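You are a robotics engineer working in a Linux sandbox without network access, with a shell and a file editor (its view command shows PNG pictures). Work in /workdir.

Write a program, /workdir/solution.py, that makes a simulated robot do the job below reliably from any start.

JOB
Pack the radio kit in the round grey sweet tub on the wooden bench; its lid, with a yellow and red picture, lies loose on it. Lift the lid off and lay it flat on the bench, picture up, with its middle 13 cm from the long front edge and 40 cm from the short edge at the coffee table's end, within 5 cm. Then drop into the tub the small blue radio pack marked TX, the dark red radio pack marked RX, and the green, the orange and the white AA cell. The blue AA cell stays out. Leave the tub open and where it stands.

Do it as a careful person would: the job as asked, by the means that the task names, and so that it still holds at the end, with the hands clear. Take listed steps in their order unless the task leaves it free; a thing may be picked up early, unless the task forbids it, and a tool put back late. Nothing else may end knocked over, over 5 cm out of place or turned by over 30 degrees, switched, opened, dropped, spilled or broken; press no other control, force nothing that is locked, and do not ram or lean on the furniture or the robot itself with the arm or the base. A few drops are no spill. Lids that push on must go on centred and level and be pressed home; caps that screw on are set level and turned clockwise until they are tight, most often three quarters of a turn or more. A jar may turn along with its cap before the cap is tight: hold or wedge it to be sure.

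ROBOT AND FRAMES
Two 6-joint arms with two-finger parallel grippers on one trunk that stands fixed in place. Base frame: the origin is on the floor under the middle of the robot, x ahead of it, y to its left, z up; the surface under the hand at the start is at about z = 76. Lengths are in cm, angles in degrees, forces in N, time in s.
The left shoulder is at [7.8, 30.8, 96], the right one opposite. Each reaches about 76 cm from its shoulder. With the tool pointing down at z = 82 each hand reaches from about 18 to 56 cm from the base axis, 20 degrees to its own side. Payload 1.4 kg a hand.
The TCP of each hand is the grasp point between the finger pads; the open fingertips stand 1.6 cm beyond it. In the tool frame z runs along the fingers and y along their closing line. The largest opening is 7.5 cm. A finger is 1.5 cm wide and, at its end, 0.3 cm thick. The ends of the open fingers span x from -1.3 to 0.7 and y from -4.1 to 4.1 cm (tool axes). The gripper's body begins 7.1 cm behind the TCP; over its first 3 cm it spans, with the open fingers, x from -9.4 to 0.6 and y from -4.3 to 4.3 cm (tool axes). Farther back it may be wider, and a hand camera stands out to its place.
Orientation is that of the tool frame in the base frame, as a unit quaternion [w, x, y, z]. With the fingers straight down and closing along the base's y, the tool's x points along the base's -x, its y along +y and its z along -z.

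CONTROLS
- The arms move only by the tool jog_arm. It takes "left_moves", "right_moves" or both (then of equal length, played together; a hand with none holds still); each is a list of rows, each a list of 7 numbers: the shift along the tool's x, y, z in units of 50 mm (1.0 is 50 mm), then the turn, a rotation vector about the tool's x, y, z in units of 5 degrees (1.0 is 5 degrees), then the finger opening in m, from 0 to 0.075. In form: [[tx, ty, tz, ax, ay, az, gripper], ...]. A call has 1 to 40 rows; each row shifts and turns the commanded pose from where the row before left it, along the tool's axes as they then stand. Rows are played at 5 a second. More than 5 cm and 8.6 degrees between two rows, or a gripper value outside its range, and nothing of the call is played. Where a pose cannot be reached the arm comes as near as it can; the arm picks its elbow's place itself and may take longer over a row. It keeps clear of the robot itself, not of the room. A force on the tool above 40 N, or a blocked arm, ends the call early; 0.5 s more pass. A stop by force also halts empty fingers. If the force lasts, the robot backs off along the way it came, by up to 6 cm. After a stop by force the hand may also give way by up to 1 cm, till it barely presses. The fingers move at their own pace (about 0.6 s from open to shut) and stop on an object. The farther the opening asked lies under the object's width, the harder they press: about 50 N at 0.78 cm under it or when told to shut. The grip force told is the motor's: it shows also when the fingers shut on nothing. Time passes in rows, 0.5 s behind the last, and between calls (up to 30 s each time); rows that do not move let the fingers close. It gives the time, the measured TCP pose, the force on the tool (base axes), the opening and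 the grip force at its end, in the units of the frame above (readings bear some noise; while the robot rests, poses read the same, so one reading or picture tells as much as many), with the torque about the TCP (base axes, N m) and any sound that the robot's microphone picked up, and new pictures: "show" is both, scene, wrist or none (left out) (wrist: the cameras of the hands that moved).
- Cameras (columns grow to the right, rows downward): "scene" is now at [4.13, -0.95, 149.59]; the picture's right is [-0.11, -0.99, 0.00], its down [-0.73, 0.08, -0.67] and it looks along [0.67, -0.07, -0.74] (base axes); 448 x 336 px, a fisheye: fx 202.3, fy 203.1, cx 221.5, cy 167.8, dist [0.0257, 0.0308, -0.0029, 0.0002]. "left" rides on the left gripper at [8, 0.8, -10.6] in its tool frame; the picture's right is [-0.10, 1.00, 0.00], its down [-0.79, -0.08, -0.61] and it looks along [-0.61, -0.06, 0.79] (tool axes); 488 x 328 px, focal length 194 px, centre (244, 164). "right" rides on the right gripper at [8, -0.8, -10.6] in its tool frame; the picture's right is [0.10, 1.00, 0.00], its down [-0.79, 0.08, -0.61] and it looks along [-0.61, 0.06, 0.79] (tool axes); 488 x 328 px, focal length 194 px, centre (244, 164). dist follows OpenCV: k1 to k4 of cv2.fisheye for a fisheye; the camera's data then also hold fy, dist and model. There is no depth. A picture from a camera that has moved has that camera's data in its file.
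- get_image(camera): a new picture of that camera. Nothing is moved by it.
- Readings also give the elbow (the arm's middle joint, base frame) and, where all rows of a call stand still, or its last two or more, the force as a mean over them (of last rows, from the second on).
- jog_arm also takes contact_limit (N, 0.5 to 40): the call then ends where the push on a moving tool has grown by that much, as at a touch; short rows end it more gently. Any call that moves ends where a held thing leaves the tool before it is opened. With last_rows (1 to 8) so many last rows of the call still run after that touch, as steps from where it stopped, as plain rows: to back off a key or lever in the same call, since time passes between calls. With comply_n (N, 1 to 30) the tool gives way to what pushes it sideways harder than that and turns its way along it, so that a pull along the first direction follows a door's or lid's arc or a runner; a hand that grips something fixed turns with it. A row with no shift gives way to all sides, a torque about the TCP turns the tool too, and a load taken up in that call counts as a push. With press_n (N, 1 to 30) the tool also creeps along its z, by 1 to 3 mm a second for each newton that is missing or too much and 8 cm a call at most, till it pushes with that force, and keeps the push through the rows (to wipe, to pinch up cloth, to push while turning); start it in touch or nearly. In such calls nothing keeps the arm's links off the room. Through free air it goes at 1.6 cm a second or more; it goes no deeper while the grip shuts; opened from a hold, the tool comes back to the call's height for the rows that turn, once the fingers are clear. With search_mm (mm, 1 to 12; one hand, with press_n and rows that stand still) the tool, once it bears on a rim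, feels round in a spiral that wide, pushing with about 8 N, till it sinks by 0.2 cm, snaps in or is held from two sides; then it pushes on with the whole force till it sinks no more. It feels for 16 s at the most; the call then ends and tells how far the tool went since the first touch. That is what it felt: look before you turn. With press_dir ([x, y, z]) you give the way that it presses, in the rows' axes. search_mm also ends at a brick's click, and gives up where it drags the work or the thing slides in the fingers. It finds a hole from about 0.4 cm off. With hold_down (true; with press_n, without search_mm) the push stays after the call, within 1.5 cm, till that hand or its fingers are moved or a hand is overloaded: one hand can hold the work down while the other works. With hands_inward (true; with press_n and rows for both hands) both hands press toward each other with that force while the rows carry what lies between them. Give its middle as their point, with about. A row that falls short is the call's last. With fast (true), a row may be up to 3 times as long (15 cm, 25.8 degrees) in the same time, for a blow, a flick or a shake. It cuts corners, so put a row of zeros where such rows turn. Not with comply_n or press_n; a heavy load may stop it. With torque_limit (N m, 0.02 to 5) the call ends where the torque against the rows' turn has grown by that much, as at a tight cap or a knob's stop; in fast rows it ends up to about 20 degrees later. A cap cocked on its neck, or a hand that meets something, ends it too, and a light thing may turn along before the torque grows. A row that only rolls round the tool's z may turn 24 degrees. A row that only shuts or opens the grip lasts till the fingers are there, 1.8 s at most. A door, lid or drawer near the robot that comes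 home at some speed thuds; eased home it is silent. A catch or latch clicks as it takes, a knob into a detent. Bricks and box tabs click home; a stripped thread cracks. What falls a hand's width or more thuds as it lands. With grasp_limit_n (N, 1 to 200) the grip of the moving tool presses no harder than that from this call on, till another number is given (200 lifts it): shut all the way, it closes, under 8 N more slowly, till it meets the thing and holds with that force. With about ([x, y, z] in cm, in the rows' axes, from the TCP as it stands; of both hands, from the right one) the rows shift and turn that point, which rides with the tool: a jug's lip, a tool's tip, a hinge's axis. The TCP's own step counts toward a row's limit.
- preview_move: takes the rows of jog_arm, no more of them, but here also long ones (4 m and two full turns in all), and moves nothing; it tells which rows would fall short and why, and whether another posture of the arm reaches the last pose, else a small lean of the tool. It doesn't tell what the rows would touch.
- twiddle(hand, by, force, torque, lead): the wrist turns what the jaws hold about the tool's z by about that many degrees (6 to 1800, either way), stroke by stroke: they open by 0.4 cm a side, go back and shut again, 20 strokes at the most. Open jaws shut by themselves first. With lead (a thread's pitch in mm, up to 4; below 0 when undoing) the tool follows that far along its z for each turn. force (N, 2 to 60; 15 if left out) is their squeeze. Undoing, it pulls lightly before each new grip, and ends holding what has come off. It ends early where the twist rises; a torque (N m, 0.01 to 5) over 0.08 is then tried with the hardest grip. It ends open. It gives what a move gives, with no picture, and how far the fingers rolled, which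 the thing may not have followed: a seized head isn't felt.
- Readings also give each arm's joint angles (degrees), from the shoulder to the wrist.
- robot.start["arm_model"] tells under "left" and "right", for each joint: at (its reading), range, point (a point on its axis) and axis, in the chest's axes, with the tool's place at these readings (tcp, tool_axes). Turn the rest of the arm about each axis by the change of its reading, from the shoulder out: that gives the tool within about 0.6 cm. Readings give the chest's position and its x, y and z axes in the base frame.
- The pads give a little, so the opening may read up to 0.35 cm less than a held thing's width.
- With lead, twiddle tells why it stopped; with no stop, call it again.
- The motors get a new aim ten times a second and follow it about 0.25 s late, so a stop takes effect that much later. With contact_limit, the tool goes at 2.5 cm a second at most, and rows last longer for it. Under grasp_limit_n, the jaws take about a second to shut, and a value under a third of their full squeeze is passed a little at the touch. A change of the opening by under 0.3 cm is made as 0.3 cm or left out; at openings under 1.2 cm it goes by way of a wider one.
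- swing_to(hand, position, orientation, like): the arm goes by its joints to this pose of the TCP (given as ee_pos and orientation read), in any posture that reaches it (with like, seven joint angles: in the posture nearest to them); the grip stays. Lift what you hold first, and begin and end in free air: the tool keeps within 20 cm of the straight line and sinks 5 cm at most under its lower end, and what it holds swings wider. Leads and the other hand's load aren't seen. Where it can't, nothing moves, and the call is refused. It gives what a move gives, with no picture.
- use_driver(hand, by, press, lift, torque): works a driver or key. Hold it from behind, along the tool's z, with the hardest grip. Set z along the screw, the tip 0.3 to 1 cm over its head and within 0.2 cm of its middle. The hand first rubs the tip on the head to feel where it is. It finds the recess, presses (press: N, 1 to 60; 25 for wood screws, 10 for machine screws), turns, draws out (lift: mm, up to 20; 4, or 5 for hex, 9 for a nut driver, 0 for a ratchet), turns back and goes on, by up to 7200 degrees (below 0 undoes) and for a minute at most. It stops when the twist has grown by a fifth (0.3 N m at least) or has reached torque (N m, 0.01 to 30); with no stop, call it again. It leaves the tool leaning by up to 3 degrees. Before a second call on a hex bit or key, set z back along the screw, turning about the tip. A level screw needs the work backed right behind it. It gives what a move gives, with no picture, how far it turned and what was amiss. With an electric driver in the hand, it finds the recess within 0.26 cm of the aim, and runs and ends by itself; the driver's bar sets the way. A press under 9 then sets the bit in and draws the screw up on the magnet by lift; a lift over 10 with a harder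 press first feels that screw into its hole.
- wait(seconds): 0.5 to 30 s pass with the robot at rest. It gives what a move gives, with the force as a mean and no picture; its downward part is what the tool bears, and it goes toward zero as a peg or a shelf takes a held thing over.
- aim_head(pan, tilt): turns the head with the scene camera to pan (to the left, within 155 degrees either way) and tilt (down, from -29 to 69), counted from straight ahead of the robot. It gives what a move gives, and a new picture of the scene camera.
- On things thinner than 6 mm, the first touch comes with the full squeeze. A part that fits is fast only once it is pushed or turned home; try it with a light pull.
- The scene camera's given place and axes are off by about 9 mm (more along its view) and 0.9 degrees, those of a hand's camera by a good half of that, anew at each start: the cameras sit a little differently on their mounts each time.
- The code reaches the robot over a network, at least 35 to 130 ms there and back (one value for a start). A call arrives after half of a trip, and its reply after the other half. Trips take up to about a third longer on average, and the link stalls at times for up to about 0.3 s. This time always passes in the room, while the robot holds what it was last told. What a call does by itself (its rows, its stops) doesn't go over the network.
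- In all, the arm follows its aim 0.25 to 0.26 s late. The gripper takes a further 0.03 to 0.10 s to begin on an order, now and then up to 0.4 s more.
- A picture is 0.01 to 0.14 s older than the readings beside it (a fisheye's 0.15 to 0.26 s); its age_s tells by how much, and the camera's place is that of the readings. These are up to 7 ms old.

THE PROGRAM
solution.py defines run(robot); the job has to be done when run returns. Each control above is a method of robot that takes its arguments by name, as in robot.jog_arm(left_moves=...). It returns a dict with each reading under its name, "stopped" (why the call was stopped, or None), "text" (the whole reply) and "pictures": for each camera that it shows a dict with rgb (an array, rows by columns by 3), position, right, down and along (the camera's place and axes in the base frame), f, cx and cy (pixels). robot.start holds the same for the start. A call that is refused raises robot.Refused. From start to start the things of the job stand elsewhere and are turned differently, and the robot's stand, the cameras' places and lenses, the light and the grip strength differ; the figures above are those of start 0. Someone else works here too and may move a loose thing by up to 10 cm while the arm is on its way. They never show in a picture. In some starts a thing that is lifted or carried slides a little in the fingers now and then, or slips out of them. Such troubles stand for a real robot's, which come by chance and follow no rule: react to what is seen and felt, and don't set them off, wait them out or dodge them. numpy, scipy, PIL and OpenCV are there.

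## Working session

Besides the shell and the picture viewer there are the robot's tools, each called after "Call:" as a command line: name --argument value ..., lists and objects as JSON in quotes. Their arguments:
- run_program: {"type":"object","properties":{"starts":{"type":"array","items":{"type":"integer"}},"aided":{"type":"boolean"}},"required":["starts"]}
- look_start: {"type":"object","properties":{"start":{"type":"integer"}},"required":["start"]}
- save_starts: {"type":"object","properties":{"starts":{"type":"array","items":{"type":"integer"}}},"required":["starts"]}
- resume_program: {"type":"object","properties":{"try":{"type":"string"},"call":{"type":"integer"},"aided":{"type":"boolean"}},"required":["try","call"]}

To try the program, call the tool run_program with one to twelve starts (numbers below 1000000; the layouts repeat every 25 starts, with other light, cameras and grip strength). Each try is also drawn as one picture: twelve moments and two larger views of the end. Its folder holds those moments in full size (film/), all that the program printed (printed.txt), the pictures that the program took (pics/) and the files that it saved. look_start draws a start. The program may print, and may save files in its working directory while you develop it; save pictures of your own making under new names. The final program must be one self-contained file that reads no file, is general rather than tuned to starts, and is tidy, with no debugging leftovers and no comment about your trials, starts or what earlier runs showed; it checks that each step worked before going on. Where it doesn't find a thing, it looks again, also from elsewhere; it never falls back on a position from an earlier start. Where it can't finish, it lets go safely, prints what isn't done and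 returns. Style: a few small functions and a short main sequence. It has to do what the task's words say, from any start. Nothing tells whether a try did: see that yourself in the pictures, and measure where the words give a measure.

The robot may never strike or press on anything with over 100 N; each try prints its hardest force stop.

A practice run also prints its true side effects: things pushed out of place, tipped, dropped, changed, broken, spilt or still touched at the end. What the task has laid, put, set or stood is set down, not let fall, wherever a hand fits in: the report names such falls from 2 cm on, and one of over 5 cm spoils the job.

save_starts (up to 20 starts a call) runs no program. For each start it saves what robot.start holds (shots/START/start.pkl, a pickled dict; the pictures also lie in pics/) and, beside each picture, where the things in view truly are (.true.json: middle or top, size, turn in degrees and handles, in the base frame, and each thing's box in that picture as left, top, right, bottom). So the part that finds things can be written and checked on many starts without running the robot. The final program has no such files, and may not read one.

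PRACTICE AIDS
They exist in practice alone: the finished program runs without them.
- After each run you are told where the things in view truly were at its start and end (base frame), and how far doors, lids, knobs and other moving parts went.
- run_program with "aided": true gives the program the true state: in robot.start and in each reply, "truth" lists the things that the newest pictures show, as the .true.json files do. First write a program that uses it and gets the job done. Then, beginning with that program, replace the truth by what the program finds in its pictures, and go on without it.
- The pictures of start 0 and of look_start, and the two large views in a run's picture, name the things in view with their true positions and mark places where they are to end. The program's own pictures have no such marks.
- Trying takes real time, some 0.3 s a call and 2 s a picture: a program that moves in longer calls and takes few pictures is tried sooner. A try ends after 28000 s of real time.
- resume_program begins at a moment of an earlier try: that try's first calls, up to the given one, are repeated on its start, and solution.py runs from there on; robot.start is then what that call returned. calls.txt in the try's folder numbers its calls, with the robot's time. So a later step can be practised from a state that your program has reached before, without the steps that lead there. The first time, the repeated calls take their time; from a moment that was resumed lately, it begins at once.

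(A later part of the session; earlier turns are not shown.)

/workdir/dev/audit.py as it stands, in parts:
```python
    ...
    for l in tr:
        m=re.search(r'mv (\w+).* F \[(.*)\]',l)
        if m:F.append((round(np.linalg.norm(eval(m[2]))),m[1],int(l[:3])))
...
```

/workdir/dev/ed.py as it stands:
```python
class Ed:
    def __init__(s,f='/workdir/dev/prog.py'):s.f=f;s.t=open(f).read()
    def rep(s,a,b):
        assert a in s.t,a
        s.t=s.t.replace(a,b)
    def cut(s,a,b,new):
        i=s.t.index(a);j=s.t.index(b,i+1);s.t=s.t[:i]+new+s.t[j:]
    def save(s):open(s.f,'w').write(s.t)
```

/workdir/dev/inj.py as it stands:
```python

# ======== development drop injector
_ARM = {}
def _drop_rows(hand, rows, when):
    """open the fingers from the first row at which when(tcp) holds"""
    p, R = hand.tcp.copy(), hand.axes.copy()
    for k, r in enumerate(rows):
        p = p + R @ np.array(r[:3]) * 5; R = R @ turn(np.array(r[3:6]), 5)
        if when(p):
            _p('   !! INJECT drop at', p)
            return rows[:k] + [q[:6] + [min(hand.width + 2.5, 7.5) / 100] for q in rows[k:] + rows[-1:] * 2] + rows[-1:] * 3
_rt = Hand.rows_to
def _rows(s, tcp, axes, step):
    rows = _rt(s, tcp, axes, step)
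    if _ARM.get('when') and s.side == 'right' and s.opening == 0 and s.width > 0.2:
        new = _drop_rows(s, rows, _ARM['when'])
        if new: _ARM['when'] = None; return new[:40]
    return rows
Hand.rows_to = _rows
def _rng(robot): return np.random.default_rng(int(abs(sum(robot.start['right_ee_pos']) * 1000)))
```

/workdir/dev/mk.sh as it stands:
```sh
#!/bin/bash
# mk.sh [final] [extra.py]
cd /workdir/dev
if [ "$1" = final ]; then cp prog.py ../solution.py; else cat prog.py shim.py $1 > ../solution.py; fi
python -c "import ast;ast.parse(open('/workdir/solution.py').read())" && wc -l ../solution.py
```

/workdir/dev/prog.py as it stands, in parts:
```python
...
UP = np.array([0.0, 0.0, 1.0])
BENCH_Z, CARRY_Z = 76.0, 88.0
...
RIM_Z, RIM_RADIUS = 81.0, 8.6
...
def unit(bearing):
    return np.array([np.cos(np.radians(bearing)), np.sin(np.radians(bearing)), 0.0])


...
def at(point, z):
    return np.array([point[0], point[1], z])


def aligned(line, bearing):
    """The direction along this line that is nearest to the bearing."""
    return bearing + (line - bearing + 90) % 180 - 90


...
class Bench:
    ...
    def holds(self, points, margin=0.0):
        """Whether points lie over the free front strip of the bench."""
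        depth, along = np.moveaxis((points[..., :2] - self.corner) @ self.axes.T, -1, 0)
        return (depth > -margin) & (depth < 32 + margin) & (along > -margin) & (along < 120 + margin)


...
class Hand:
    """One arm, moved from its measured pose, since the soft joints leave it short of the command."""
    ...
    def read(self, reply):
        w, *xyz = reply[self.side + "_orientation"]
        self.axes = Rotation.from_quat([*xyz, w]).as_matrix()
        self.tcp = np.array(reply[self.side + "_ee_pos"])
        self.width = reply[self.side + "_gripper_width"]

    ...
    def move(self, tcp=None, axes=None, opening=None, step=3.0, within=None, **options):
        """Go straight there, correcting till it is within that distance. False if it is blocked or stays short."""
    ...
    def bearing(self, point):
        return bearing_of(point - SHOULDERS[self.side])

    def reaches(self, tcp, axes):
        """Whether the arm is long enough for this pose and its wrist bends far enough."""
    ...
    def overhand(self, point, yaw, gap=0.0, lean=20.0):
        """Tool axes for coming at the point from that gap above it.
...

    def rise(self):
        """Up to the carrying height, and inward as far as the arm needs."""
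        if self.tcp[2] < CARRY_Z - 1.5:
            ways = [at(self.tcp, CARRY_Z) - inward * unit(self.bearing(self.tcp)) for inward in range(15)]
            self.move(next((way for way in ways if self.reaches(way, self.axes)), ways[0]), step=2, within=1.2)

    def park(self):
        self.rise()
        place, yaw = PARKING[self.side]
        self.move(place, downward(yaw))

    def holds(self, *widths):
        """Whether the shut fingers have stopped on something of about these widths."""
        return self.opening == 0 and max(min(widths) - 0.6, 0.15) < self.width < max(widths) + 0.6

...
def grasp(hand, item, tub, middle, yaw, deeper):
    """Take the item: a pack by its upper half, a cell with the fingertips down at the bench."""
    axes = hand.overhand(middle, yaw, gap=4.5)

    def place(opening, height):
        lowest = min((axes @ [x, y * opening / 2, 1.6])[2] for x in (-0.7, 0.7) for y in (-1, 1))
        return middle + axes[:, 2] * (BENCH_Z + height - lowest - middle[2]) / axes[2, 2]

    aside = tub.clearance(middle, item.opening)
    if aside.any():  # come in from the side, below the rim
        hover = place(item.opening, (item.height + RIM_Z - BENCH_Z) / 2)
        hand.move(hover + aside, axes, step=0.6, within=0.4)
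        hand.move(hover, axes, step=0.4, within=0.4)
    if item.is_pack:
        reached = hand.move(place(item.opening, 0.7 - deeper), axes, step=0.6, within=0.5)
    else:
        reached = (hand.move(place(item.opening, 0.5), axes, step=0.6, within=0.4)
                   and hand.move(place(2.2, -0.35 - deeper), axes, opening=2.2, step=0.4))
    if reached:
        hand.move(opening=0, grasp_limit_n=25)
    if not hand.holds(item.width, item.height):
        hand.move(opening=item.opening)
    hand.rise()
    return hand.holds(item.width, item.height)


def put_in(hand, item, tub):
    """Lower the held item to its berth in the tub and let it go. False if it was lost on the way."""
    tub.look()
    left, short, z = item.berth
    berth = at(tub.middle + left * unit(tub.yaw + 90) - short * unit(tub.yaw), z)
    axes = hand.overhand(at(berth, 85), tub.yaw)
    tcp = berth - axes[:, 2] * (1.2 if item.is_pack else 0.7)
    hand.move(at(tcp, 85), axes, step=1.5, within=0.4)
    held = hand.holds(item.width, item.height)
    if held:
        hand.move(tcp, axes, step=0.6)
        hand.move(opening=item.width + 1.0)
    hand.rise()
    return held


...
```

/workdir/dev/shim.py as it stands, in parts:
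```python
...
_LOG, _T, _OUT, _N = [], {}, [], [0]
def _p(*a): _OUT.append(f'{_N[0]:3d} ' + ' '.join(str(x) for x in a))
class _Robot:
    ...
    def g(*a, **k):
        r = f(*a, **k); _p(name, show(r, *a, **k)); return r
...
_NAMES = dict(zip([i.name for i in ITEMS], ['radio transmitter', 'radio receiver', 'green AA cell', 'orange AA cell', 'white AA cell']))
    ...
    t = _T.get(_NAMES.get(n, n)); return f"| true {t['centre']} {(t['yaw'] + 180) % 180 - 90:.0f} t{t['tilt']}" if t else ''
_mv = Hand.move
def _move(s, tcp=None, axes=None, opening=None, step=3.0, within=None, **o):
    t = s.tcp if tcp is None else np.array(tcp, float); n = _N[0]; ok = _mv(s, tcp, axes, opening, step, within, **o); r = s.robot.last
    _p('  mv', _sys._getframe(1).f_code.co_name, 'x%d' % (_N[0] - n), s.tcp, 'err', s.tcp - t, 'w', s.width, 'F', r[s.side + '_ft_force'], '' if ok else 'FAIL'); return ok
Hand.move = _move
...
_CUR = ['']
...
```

```bash
cd /workdir/dev; cat > drops.py <<'E'
import sys,glob,re,numpy as np
for d in sorted(glob.glob(f'/workdir/runs/{sys.argv[1]}*')):
    tr=open(d+'/trace.txt').read();print(d.split('/')[-1])
    for sec in tr.split('=====')[1:]:
        L=sec.split('\n');name=L[0];k=next((i for i,l in enumerate(L) if 'INJECT' in l),None)
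        if k is None: print('  ',name,'no drop');continue
        R=L[k:];tub=np.array(eval(re.search(r'fit_circle.*true (\[.*?\])',sec)[1])) if 'fit_circle' in sec else np.zeros(3)
        f=next((l for l in R if 'find_item' in l or 'packed' in l));m=re.search(r'true (\[.*?\]) (.*)',f);p=np.array(eval(m[1]))
        ev=[l[:3].strip()+':'+' '.join(l[3:].split()[:2]) for l in R[1:] if re.search(r'FAIL|!!|grasp (True|False)|packed|shows_in',l)]
        print('  ',name,'fell at r=%.1f az=%.0f z=%.1f'%(np.hypot(*(p-tub)[:2]),np.degrees(np.arctan2(*(p-tub)[1::-1])),p[2]),m[2],'| lookouts',sum('mv locate' in l for l in R),'from',f[:3],ev)
E
python drops.py 017; python audit.py 017 | grep lid
```

```text
017_start31
    TX pack fell at r=12.9 az=-144 z=1.4 -13 t87 | lookouts 7 from  58 ["53:!! [('heard',", '72:shows_in_tub False', '72:packed False']
    RX pack fell at r=1.6 az=47 z=78.0 -58 t90 | lookouts 7 from  90 ['104:shows_in_tub True', '104:packed True']
    green cell fell at r=16.4 az=-108 z=76.7 47 t36 | lookouts 1 from 123 ["118:!! [('heard',", '135:grasp True', '143:shows_in_tub True', '143:packed True']
    orange cell fell at r=35.3 az=-77 z=76.7 -13 t0 | lookouts 3 from 145 ['155:!! stopped', '156:grasp False', '172:grasp True', '181:shows_in_tub True', '181:packed True']
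    white cell fell at r=33.4 az=-95 z=76.7 -83 t0 | lookouts 1 from 183 ['194:grasp True', '204:shows_in_tub True', '204:packed True']
017_start32
    TX pack fell at r=23.3 az=-130 z=77.6 55 t90 | lookouts 4 from  50 ['65:grasp True', '74:shows_in_tub True', '74:packed True']
    RX pack fell at r=17.1 az=-88 z=77.3 0 t90 | lookouts 1 from  76 ['86:grasp True', '96:shows_in_tub True', '96:packed True']
    green cell fell at r=27.8 az=-119 z=76.7 51 t108 | lookouts 1 from  98 ['108:grasp True', '117:shows_in_tub True', '117:packed True']
    orange cell fell at r=30.0 az=-90 z=76.7 44 t0 | lookouts 1 from 119 ['131:grasp True', '140:shows_in_tub True', '140:packed True']
    white cell fell at r=38.8 az=-98 z=76.7 16 t0 | lookouts 1 from 142 ['154:grasp True', '163:shows_in_tub True', '163:packed True']
017_start33
    TX pack fell at r=47.2 az=-138 z=1.6 -13 t90 | lookouts 7 from  62 ["57:!! [('heard',", '76:shows_in_tub False', '76:packed False']
    RX pack fell at r=11.6 az=-79 z=77.3 37 t90 | lookouts 3 from  98 ["92:!! [('heard',", '123:grasp True', '132:shows_in_tub True', '132:packed True']
    green cell fell at r=33.6 az=-109 z=76.7 -34 t0 | lookouts 1 from 134 ['144:grasp True', '154:shows_in_tub True', '154:packed True']
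    orange cell fell at r=32.6 az=-87 z=76.7 65 t0 | lookouts 2 from 156 ['167:grasp True', '168:!! stopped', '186:grasp True', '196:shows_in_tub True', '196:packed True']
    white cell fell at r=39.1 az=-95 z=76.7 -24 t0 | lookouts 2 from 198 ['211:!! stopped', '212:grasp False', '227:grasp True', '236:shows_in_tub True', '236:packed True']
017_start34
    TX pack fell at r=12.1 az=-140 z=77.6 -7 t90 | lookouts 2 from  51 ['67:grasp True', '76:shows_in_tub True', '76:packed True']
    RX pack fell at r=19.3 az=-96 z=77.3 0 t90 | lookouts 2 from  78 ['91:grasp True', '100:shows_in_tub True', '100:packed True']
    green cell fell at r=34.0 az=-91 z=76.7 -31 t0 | lookouts 1 from 102 ['112:grasp True', '121:shows_in_tub True', '121:packed True']
    orange cell fell at r=31.7 az=-104 z=76.7 -33 t0 | lookouts 1 from 123 ['133:grasp True', '142:shows_in_tub True', '142:packed True']
    white cell fell at r=28.8 az=-123 z=76.7 -15 t0 | lookouts 1 from 144 ['155:grasp True', '165:shows_in_tub True', '165:packed True']
017_start31 lid [0.  0.4] z 76.2 t 0 | tub [1.2 0.8] 11.0 [(33, '', 1.5), (86, 'RX', 0.6)] | r,z 13.0/1.4 1.8/78.0 6.4/77.1 3.8/77.1 4.8/77.1 | F (15, 'rise', 56)
017_start32 lid [0.1 0.2] z 76.2 t 0 | tub [0.  0.1] 0.0 [] | r,z 3.8/78.0 0.8/77.7 5.7/77.1 2.7/77.1 4.3/77.1 | F (11, 'put_in', 70)
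017_start33 lid [-0.8  2.1] z 76.2 t 0 | tub [-0.2  0.4] 0.0 [] | r,z 47.3/1.6 1.2/77.7 6.6/77.1 3.1/77.1 5.1/77.1 | F (12, 'locate', 69)
017_start34 lid [-0.1 -1.3] z 76.2 t 0 | tub [2.4 2.2] -1.0 [(32, '', 0.5), (46, 'TX', 2.4)] | r,z 3.6/78.0 0.6/77.7 6.6/77.1 3.6/77.1 5.1/77.1 | F (16, 'look', 156)
```

```bash
cd /workdir/dev; grep -h -B3 -A1 "left the tool" ../runs/017*/trace.txt | cut -c1-130; python - <<'E'
from ed import Ed
e=Ed()
e.cut("    def rise(self):","    def park(self):",'''    def rise(self, ahead=0.0):
        """Up to the carrying height and that far ahead, but inward as far as the arm needs."""
        if self.tcp[2] < CARRY_Z - 1.5:
            top = at(self.tcp + ahead * unit(0), CARRY_Z)
            ways = [top - inward * unit(self.bearing(top)) for inward in range(15)]
            self.move(next((way for way in ways if self.reaches(way, self.axes)), top), step=2, within=1.2)

''')
e.rep('''        hand.move(opening=item.opening)
    hand.rise()
    return hand.holds(item.width, item.height)
''','''        hand.move(opening=item.opening)
    elif middle[0] < tub.middle[0] - 5 and abs(middle[1] - tub.middle[1]) > RIM_RADIUS + 5:
        hand.move(hand.tcp + 2.5 * UP, step=1)  # leave the bench's edge while the item is still low
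        hand.rise(ahead=tub.middle[0] - 3 - middle[0])
    hand.rise()
    return hand.holds(item.width, item.height)
''')
e.rep("        hand.move(tcp, axes, step=0.6)\n        hand.move(opening=item.width + 1.0)","        hand.move(tcp, axes, step=0.6, contact_limit=10)\n        hand.move(opening=hand.width + 1.1)")
e.save()
s=Ed('/workdir/dev/shim.py')
s.rep("'' if ok else 'FAIL'); return ok","'' if ok else 'FAIL', _inhand(s)); return ok")
s.rep("_mv = Hand.move","""def _inhand(s):
    t = _T.get(_NAMES.get(_CUR[0], 'sweet tub lid'))
    return f"held {((t['centre'] - s.tcp) @ s.axes).round(1)} t{t['tilt']}" if t and s.opening == 0 and s.width > 0.2 else ''
_mv = Hand.move""")
s.save()
s=Ed('/workdir/dev/audit.py');s.rep(r"F \[(.*)\]",r"F \[(.*?)\]");s.save()
E
cat inj.py > inj_wall.py; cat >> inj_wall.py <<'E'
_put = put_in
def put_in(hand, item, tub):
    if _ARM.get(item.name): return _put(hand, item, tub)
    _ARM[item.name] = 1; g = _ARM.setdefault('g', _rng(hand.robot))
    az = g.uniform(-150, -55); t = _T[_NAMES[item.name]]; c = np.array(_T['sweet tub']['centre'])
    spot = at(c + (8.9 + item.width / 2 + g.uniform(0.3, 1.0)) * unit(az), 76 + item.height / 2 + 0.3)
    axes = hand.overhand(spot, aligned(az + 90 + g.uniform(-15, 15), hand.bearing(spot)), 8)
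    hand.move(at(spot, 88), axes, within=0.5)
    off = np.array(_T[_NAMES[item.name]]['centre']) - hand.tcp
    hand.move(spot - off + 2 * unit(az), axes, step=0.8); hand.move(spot - off, axes, step=0.4); hand.move(opening=hand.width + 0.5)
    _p('   !! INJECT at wall'); hand.rise()
    return False
E
./mk.sh inj_wall.py
```

```text
152   mv grasp x1 [ 57.44 -28.45  78.22] err [-0.14  0.1  -0.02] w 3.39 F [-5.3, -0.7, 1.2] 
153   mv grasp x1 [ 57.86 -28.51  77.96] err [-0.02  0.12  0.57] w 2.22 F [-8.3, -0.5, 2.4] 
154   mv grasp x1 [ 58.35 -28.56  78.04] err [ 0.49 -0.05  0.08] w 1.33 F [3.1, 0.4, 3.0] 
155    !! stopped in row 5 (right hand): the held thing left the tool; the commanded pose is now the measured one 
156   mv rise x2 [ 58.03 -28.58  87.2 ] err [-0.32 -0.02 -0.8 ] w 0.0 F [4.6, 0.4, 0.3] 
--
165   mv grasp x1 [ 49.02 -31.88  77.5 ] err [-0.03 -0.02  0.02] w 1.3 F [1.5, -1.7, 3.2] 
167   mv rise x2 [ 49.04 -31.8   87.96] err [ 0.02  0.08 -0.04] w 1.3 F [-0.7, -0.4, -2.6] 
167 grasp True | true [49.0, -32.0, 87.1] 64 t1
168    !! stopped in row 8 (right hand): the held thing left the tool; the commanded pose is now the measured one [('heard', 'thud
169   mv look x2 [44.58 -2.09 89.31] err [-0.09 -0.04  0.31] w 0.0 F [-7.6, -5.7, -0.6] 
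--
208   mv grasp x2 [ 44.16 -38.56  78.27] err [ 0.12 -0.04  0.03] w 3.4 F [-3.2, 1.2, 0.7] 
209   mv grasp x1 [ 44.61 -38.62  77.51] err [0.28 0.02 0.12] w 2.11 F [0.0, -0.5, 0.9] 
210   mv grasp x1 [ 44.7  -38.67  77.52] err [ 0.09 -0.05  0.01] w 1.3 F [-0.4, 0.9, 2.1] 
211    !! stopped in row 5 (right hand): the held thing left the tool; the commanded pose is now the measured one 
212   mv rise x2 [ 44.57 -38.59  87.3 ] err [-0.13  0.08 -0.7 ] w 0.0 F [1.1, 0.8, -1.9] 
776 ../solution.py
```

Call:
run_program --starts '[35,36,37]' --aided true

```text
start 35: the program ran to its end; ended at 455 s after 297 calls; force stops 0; side effects: sweet tub was pushed out of place; picture: runs/018_start35/film.png
truly, at the start (base frame, cm): sweet tub lid middle [40.7, -1.0, 81.3], turned -90.0 degrees; green AA cell middle [29.6, -25.3, 76.7], turned 98.0 degrees; sweet tub middle [43.0, 0.0, 78.5], turned -90.0 degrees; orange AA cell middle [50.7, -33.1, 76.7], turned 98.0 degrees; white AA cell middle [31.7, -33.3, 76.7], turned -114.0 degrees; radio receiver middle [43.5, -17.0, 77.3], turned -90.0 degrees; radio transmitter middle [31.5, -17.0, 77.3], turned -90.0 degrees; radio transmitter power button middle [28.4, -17.0, 78.7], slid to -0.0 (shut 0.0, open 0.2); copy button middle [57.4, -22.1, 79.9], slid to -0.0 (shut 0.0, open 0.2); cable test button middle [58.6, 37.0, 80.5], slid to -0.0 (shut 0.0, open 0.2); backup drive power switch middle [59.6, -19.2, 80.0], turned to -12.0 degrees (shut -12.0, open 12.0); cable tester power switch middle [59.9, 48.1, 80.6], turned to -12.0 degrees (shut -12.0, open 12.0); card backup drive middle [59.5, -22.5, 77.8], turned -101.0 degrees; red memory card middle [61.3, -22.9, 79.5], turned -101.0 degrees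; erase button middle [59.4, -12.3, 80.5], slid to -0.0 (shut 0.0, open 0.2); tone generator power switch middle [58.4, 21.7, 80.4], turned to -12.0 degrees (shut -12.0, open 12.0)
truly, at the end (base frame, cm): sweet tub lid middle [40.6, 24.0, 76.2], turned -87.0 degrees; test bench top [63.5, -10.0, 76.0], turned -90.0 degrees; green AA cell middle [42.1, -6.5, 76.7], turned 144.0 degrees; sweet tub middle [48.4, 8.6, 78.5], turned -92.0 degrees; orange AA cell middle [45.0, -5.1, 76.7], turned 179.0 degrees; white AA cell middle [45.0, -0.7, 76.7], turned 109.0 degrees; radio receiver middle [36.9, -4.2, 77.6], turned -45.0 degrees; blue AA cell middle [58.0, -50.8, 76.7], turned -55.0 degrees; cell test button middle [62.0, -36.4, 78.5], slid to -0.0 (shut 0.0, open 0.2); clear adapter pack middle [61.5, -62.5, 76.8], turned -99.0 degrees; cell tester middle [63.5, -34.5, 77.6], turned -80.0 degrees; copy button middle [57.4, -22.1, 79.9], slid to -0.0 (shut 0.0, open 0.2); card backup drive middle [59.5, -22.5, 77.8], turned -101.0 degrees; red memory card middle [61.3, -22.9, 79.5], turned -101.0 degrees
truly, parts that move: radio transmitter power button slides from 0 (shut) to 2 (open) mm: -0 at the start, -0 to -0 on the way, -0 at the end; copy button slides from 0 (shut) to 2 (open) mm: -0 at the start, -0 to -0 on the way, -0 at the end; cable test button slides from 0 (shut) to 2 (open) mm: -0 at the start, -0 to -0 on the way, -0 at the end; backup drive power switch turns from -12 (shut) to 12 (open) degrees: -12 at the start, -12 to -12 on the way, -12 at the end; cable tester power switch turns from -12 (shut) to 12 (open) degrees: -12 at the start, -12 to -12 on the way, -12 at the end; erase button slides from 0 (shut) to 2 (open) mm: -0 at the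 start, -0 to -0 on the way, -0 at the end; tone generator power switch turns from -12 (shut) to 12 (open) degrees: -12 at the start, -12 to -12 on the way, -12 at the end; stop button slides from 0 (shut) to 2 (open) mm: -0 at the start, -0 to -0 on the way, -0 at the end
Not done: TX pack

start 36: the program ran to its end; ended at 394 s after 276 calls; force stops 0; side effects: none; picture: runs/018_start36/film.png
truly, at the start (base frame, cm): sweet tub lid middle [45.7, 4.0, 81.3], turned -90.0 degrees; green AA cell middle [36.5, -32.7, 76.7], turned 149.0 degrees; sweet tub middle [48.0, 5.0, 78.5], turned -90.0 degrees; orange AA cell middle [59.6, -31.9, 76.7], turned 77.0 degrees; white AA cell middle [51.6, -29.9, 76.7], turned -32.0 degrees; radio receiver middle [48.5, -12.0, 77.3], turned -90.0 degrees; radio transmitter middle [36.5, -12.0, 77.3], turned -90.0 degrees; copy button middle [62.4, -17.1, 79.9], slid to -0.0 (shut 0.0, open 0.2); cable test button middle [63.6, 42.0, 80.5], slid to -0.0 (shut 0.0, open 0.2); backup drive power switch middle [64.6, -14.2, 80.0], turned to -12.0 degrees (shut -12.0, open 12.0); card backup drive middle [64.5, -17.5, 77.8], turned -101.0 degrees; red memory card middle [66.3, -17.9, 79.5], turned -101.0 degrees; tone generator power switch middle [63.4, 26.7, 80.4], turned to -12.0 degrees (shut -12.0, open 12.0); erase button middle [64.4, -7.3, 80.5], slid to -0.0 (shut 0.0, open 0.2); cell test button middle [67.0, -31.4, 78.5], slid to -0.0 (shut 0.0, open 0.2); stop button middle [64.0, -4.7, 80.5], slid to -0.0 (shut 0.0, open 0.2)
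truly, at the end (base frame, cm): sweet tub lid middle [44.6, 31.3, 76.2], turned -90.0 degrees; test bench top [68.5, -5.0, 76.0], turned -90.0 degrees; sweet tub middle [48.2, 6.2, 78.5], turned -89.0 degrees; radio receiver middle [47.1, 4.6, 77.7], turned 121.0 degrees; radio transmitter middle [46.4, 8.6, 77.7], turned -63.0 degrees; blue AA cell middle [63.0, -45.8, 76.7], turned -55.0 degrees; clear adapter pack middle [66.5, -57.5, 76.8], turned -99.0 degrees
truly, parts that move: copy button slides from 0 (shut) to 2 (open) mm: -0 at the start, -0 to -0 on the way, -0 at the end; cable test button slides from 0 (shut) to 2 (open) mm: -0 at the start, -0 to -0 on the way, -0 at the end; backup drive power switch turns from -12 (shut) to 12 (open) degrees: -12 at the start, -12 to -12 on the way, -12 at the end; tone generator power switch turns from -12 (shut) to 12 (open) degrees: -12 at the start, -12 to -12 on the way, -12 at the end; erase button slides from 0 (shut) to 2 (open) mm: -0 at the start, -0 to -0 on the way, -0 at the end; cell test button slides from 0 (shut) to 2 (open) mm: -0 at the start, -0 to -0 on the way, -0 at the end; stop button slides from 0 (shut) to 2 (open) mm: -0 at the start, -0 to -0 on the way, -0 at the end; record button slides from 0 (shut) to 2 (open) mm: -0 at the start, -0 to -0 on the way, -0 at the end
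The kit is packed and the lid lies at its place.

start 37: the program ran to its end; ended at 430 s after 310 calls; force stops 0; side effects: none; picture: runs/018_start37/film.png
truly, at the start (base frame, cm): sweet tub lid middle [45.7, -1.0, 81.3], turned -90.0 degrees; green AA cell middle [42.8, -22.5, 76.7], turned 94.0 degrees; sweet tub middle [48.0, 0.0, 78.5], turned -90.0 degrees; orange AA cell middle [47.6, -37.8, 76.7], turned -18.0 degrees; white AA cell middle [47.0, -28.4, 76.7], turned -155.0 degrees; radio receiver middle [48.5, -17.0, 77.3], turned -90.0 degrees; radio transmitter middle [36.5, -17.0, 77.3], turned -90.0 degrees; copy button middle [62.4, -22.1, 79.9], slid to -0.0 (shut 0.0, open 0.2); cable test button middle [63.6, 37.0, 80.5], slid to -0.0 (shut 0.0, open 0.2); cable tester power switch middle [64.9, 48.1, 80.6], turned to -12.0 degrees (shut -12.0, open 12.0); backup drive power switch middle [64.6, -19.2, 80.0], turned to -12.0 degrees (shut -12.0, open 12.0); card backup drive middle [64.5, -22.5, 77.8], turned -101.0 degrees; erase button middle [64.4, -12.3, 80.5], slid to -0.0 (shut 0.0, open 0.2); red memory card middle [66.3, -22.9, 79.5], turned -101.0 degrees; stop button middle [64.0, -9.7, 80.5], slid to -0.0 (shut 0.0, open 0.2); cable tester middle [67.2, 42.0, 78.2], turned -97.0 degrees
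truly, at the end (base frame, cm): sweet tub lid middle [45.1, 24.1, 76.2], turned -89.0 degrees; sweet tub middle [49.2, 2.9, 78.5], turned -90.0 degrees; radio receiver middle [50.5, 3.3, 77.7], turned -44.0 degrees; radio transmitter middle [45.6, 4.3, 77.7], turned 129.0 degrees; blue AA cell middle [63.0, -50.8, 76.7], turned -55.0 degrees; cell test button middle [67.0, -36.4, 78.5], slid to -0.0 (shut 0.0, open 0.2); clear adapter pack middle [66.5, -62.5, 76.8], turned -99.0 degrees
truly, parts that move: copy button slides from 0 (shut) to 2 (open) mm: -0 at the start, -0 to -0 on the way, -0 at the end; cable test button slides from 0 (shut) to 2 (open) mm: -0 at the start, -0 to -0 on the way, -0 at the end; cable tester power switch turns from -12 (shut) to 12 (open) degrees: -12 at the start, -12 to -12 on the way, -12 at the end; backup drive power switch turns from -12 (shut) to 12 (open) degrees: -12 at the start, -12 to -12 on the way, -12 at the end; erase button slides from 0 (shut) to 2 (open) mm: -0 at the start, -0 to -0 on the way, -0 at the end; stop button slides from 0 (shut) to 2 (open) mm: -0 at the start, -0 to -0 on the way, -0 at the end; record button slides from 0 (shut) to 2 (open) mm: -0 at the start, -0 to -0 on the way, -0 at the end; recorder power switch turns from -12 (shut) to 12 (open) degrees: -12 at the start, -12 to -12 on the way, -12 at the end
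The kit is packed and the lid lies at its place.
```

```bash
cd /workdir/dev; python drops.py 018; python audit.py 018 | grep lid
```

```text
018_start35
    TX pack fell at r=13.4 az=-133 z=77.3 -59 t90 | lookouts 8 from  51 ['67:!! stopped', '68:grasp False', '84:shows_in_tub False', '84:packed False']
    RX pack fell at r=17.3 az=-141 z=77.3 -53 t90 | lookouts 2 from 105 ['116:!! stopped', '117:grasp False', "132:!! [('heard',", '134:grasp True', '139:!! stopped', '139:mv put_in', '143:shows_in_tub True', '143:packed True']
    green cell fell at r=12.5 az=-90 z=76.7 0 t0 | lookouts 1 from 164 ['179:grasp True', '184:!! stopped', '184:mv put_in', '188:shows_in_tub True', '188:packed True']
    orange cell fell at r=12.6 az=-97 z=76.7 -17 t0 | lookouts 1 from 212 ['234:grasp True', '239:!! stopped', '239:mv put_in', '244:shows_in_tub True', '244:packed True']
    white cell fell at r=11.8 az=-75 z=76.7 19 t0 | lookouts 1 from 266 ['286:grasp True', '296:shows_in_tub True', '296:packed True']
018_start36
    TX pack fell at r=11.8 az=-137 z=77.3 -57 t90 | lookouts 1 from  51 ['63:grasp True', '72:shows_in_tub True', '72:packed True']
    RX pack fell at r=11.9 az=-130 z=77.3 -48 t90 | lookouts 1 from  92 ['105:grasp True', '110:!! stopped', '110:mv put_in', '114:shows_in_tub True', '114:packed True']
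    green cell fell at r=11.9 az=-119 z=76.7 -12 t36 | lookouts 1 from 142 ['158:grasp True', '164:!! stopped', '164:mv put_in', '168:shows_in_tub True', '168:packed True']
    orange cell fell at r=11.5 az=-106 z=76.7 -13 t0 | lookouts 1 from 190 ['210:grasp True', '217:!! stopped', '217:mv put_in', '221:shows_in_tub True', '221:packed True']
    white cell fell at r=12.0 az=-57 z=76.7 21 t0 | lookouts 1 from 246 ['265:grasp True', '275:shows_in_tub True', '275:packed True']
018_start37
    TX pack fell at r=12.3 az=-131 z=77.3 -49 t90 | lookouts 2 from  54 ['74:grasp True', '83:shows_in_tub True', '83:packed True']
    RX pack fell at r=12.4 az=-97 z=77.3 -16 t90 | lookouts 7 from 104 ['162:grasp True', '171:shows_in_tub True', '171:packed True']
    green cell fell at r=11.6 az=-134 z=76.7 -53 t0 | lookouts 1 from 193 ['208:grasp True', '212:!! stopped', '212:mv put_in', '216:shows_in_tub True', '216:packed True']
    orange cell fell at r=11.4 az=-89 z=76.7 17 t0 | lookouts 1 from 238 ['254:grasp True', '258:!! stopped', '258:mv put_in', '262:shows_in_tub True', '262:packed True']
    white cell fell at r=11.4 az=-94 z=76.7 2 t0 | lookouts 1 from 285 ['300:grasp True', '309:shows_in_tub True', '309:packed True']
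018_start35 lid [ 0.6 -1. ] z 76.2 t 0 | tub [5.4 8.6] -2.0 [(32, '', 0.7), (51, 'TX', 0.6), (105, 'RX', 1.3), (119, 'RX', 0.7), (136, 'RX', 3.8), (181, 'gr', 0.5), (212, 'or', 0.9), (236, 'or', 0.6), (266, 'wh', 0.6), (288, 'wh', 0.5)] | r,z 34.3/6.0 17.2/77.6 16.4/76.7 14.1/76.7 9.9/76.7 | F (14, 'close_in', 270)
018_start36 lid [-0.4  1.3] z 76.2 t 0 | tub [0.2 1.2] 1.0 [] | r,z 3.0/77.7 1.9/77.7 6.5/77.1 3.5/77.1 4.9/77.1 | F (15, 'rise', 244)
018_start37 lid [ 0.1 -0.9] z 76.2 t 0 | tub [1.2 2.9] 0.0 [(54, 'TX', 1.0), (104, 'RX', 0.5), (193, 'gr', 0.7), (285, 'wh', 0.5)] | r,z 3.9/77.7 1.4/77.7 6.6/77.1 3.7/77.1 5.3/77.1 | F (12, 'look', 261)
```

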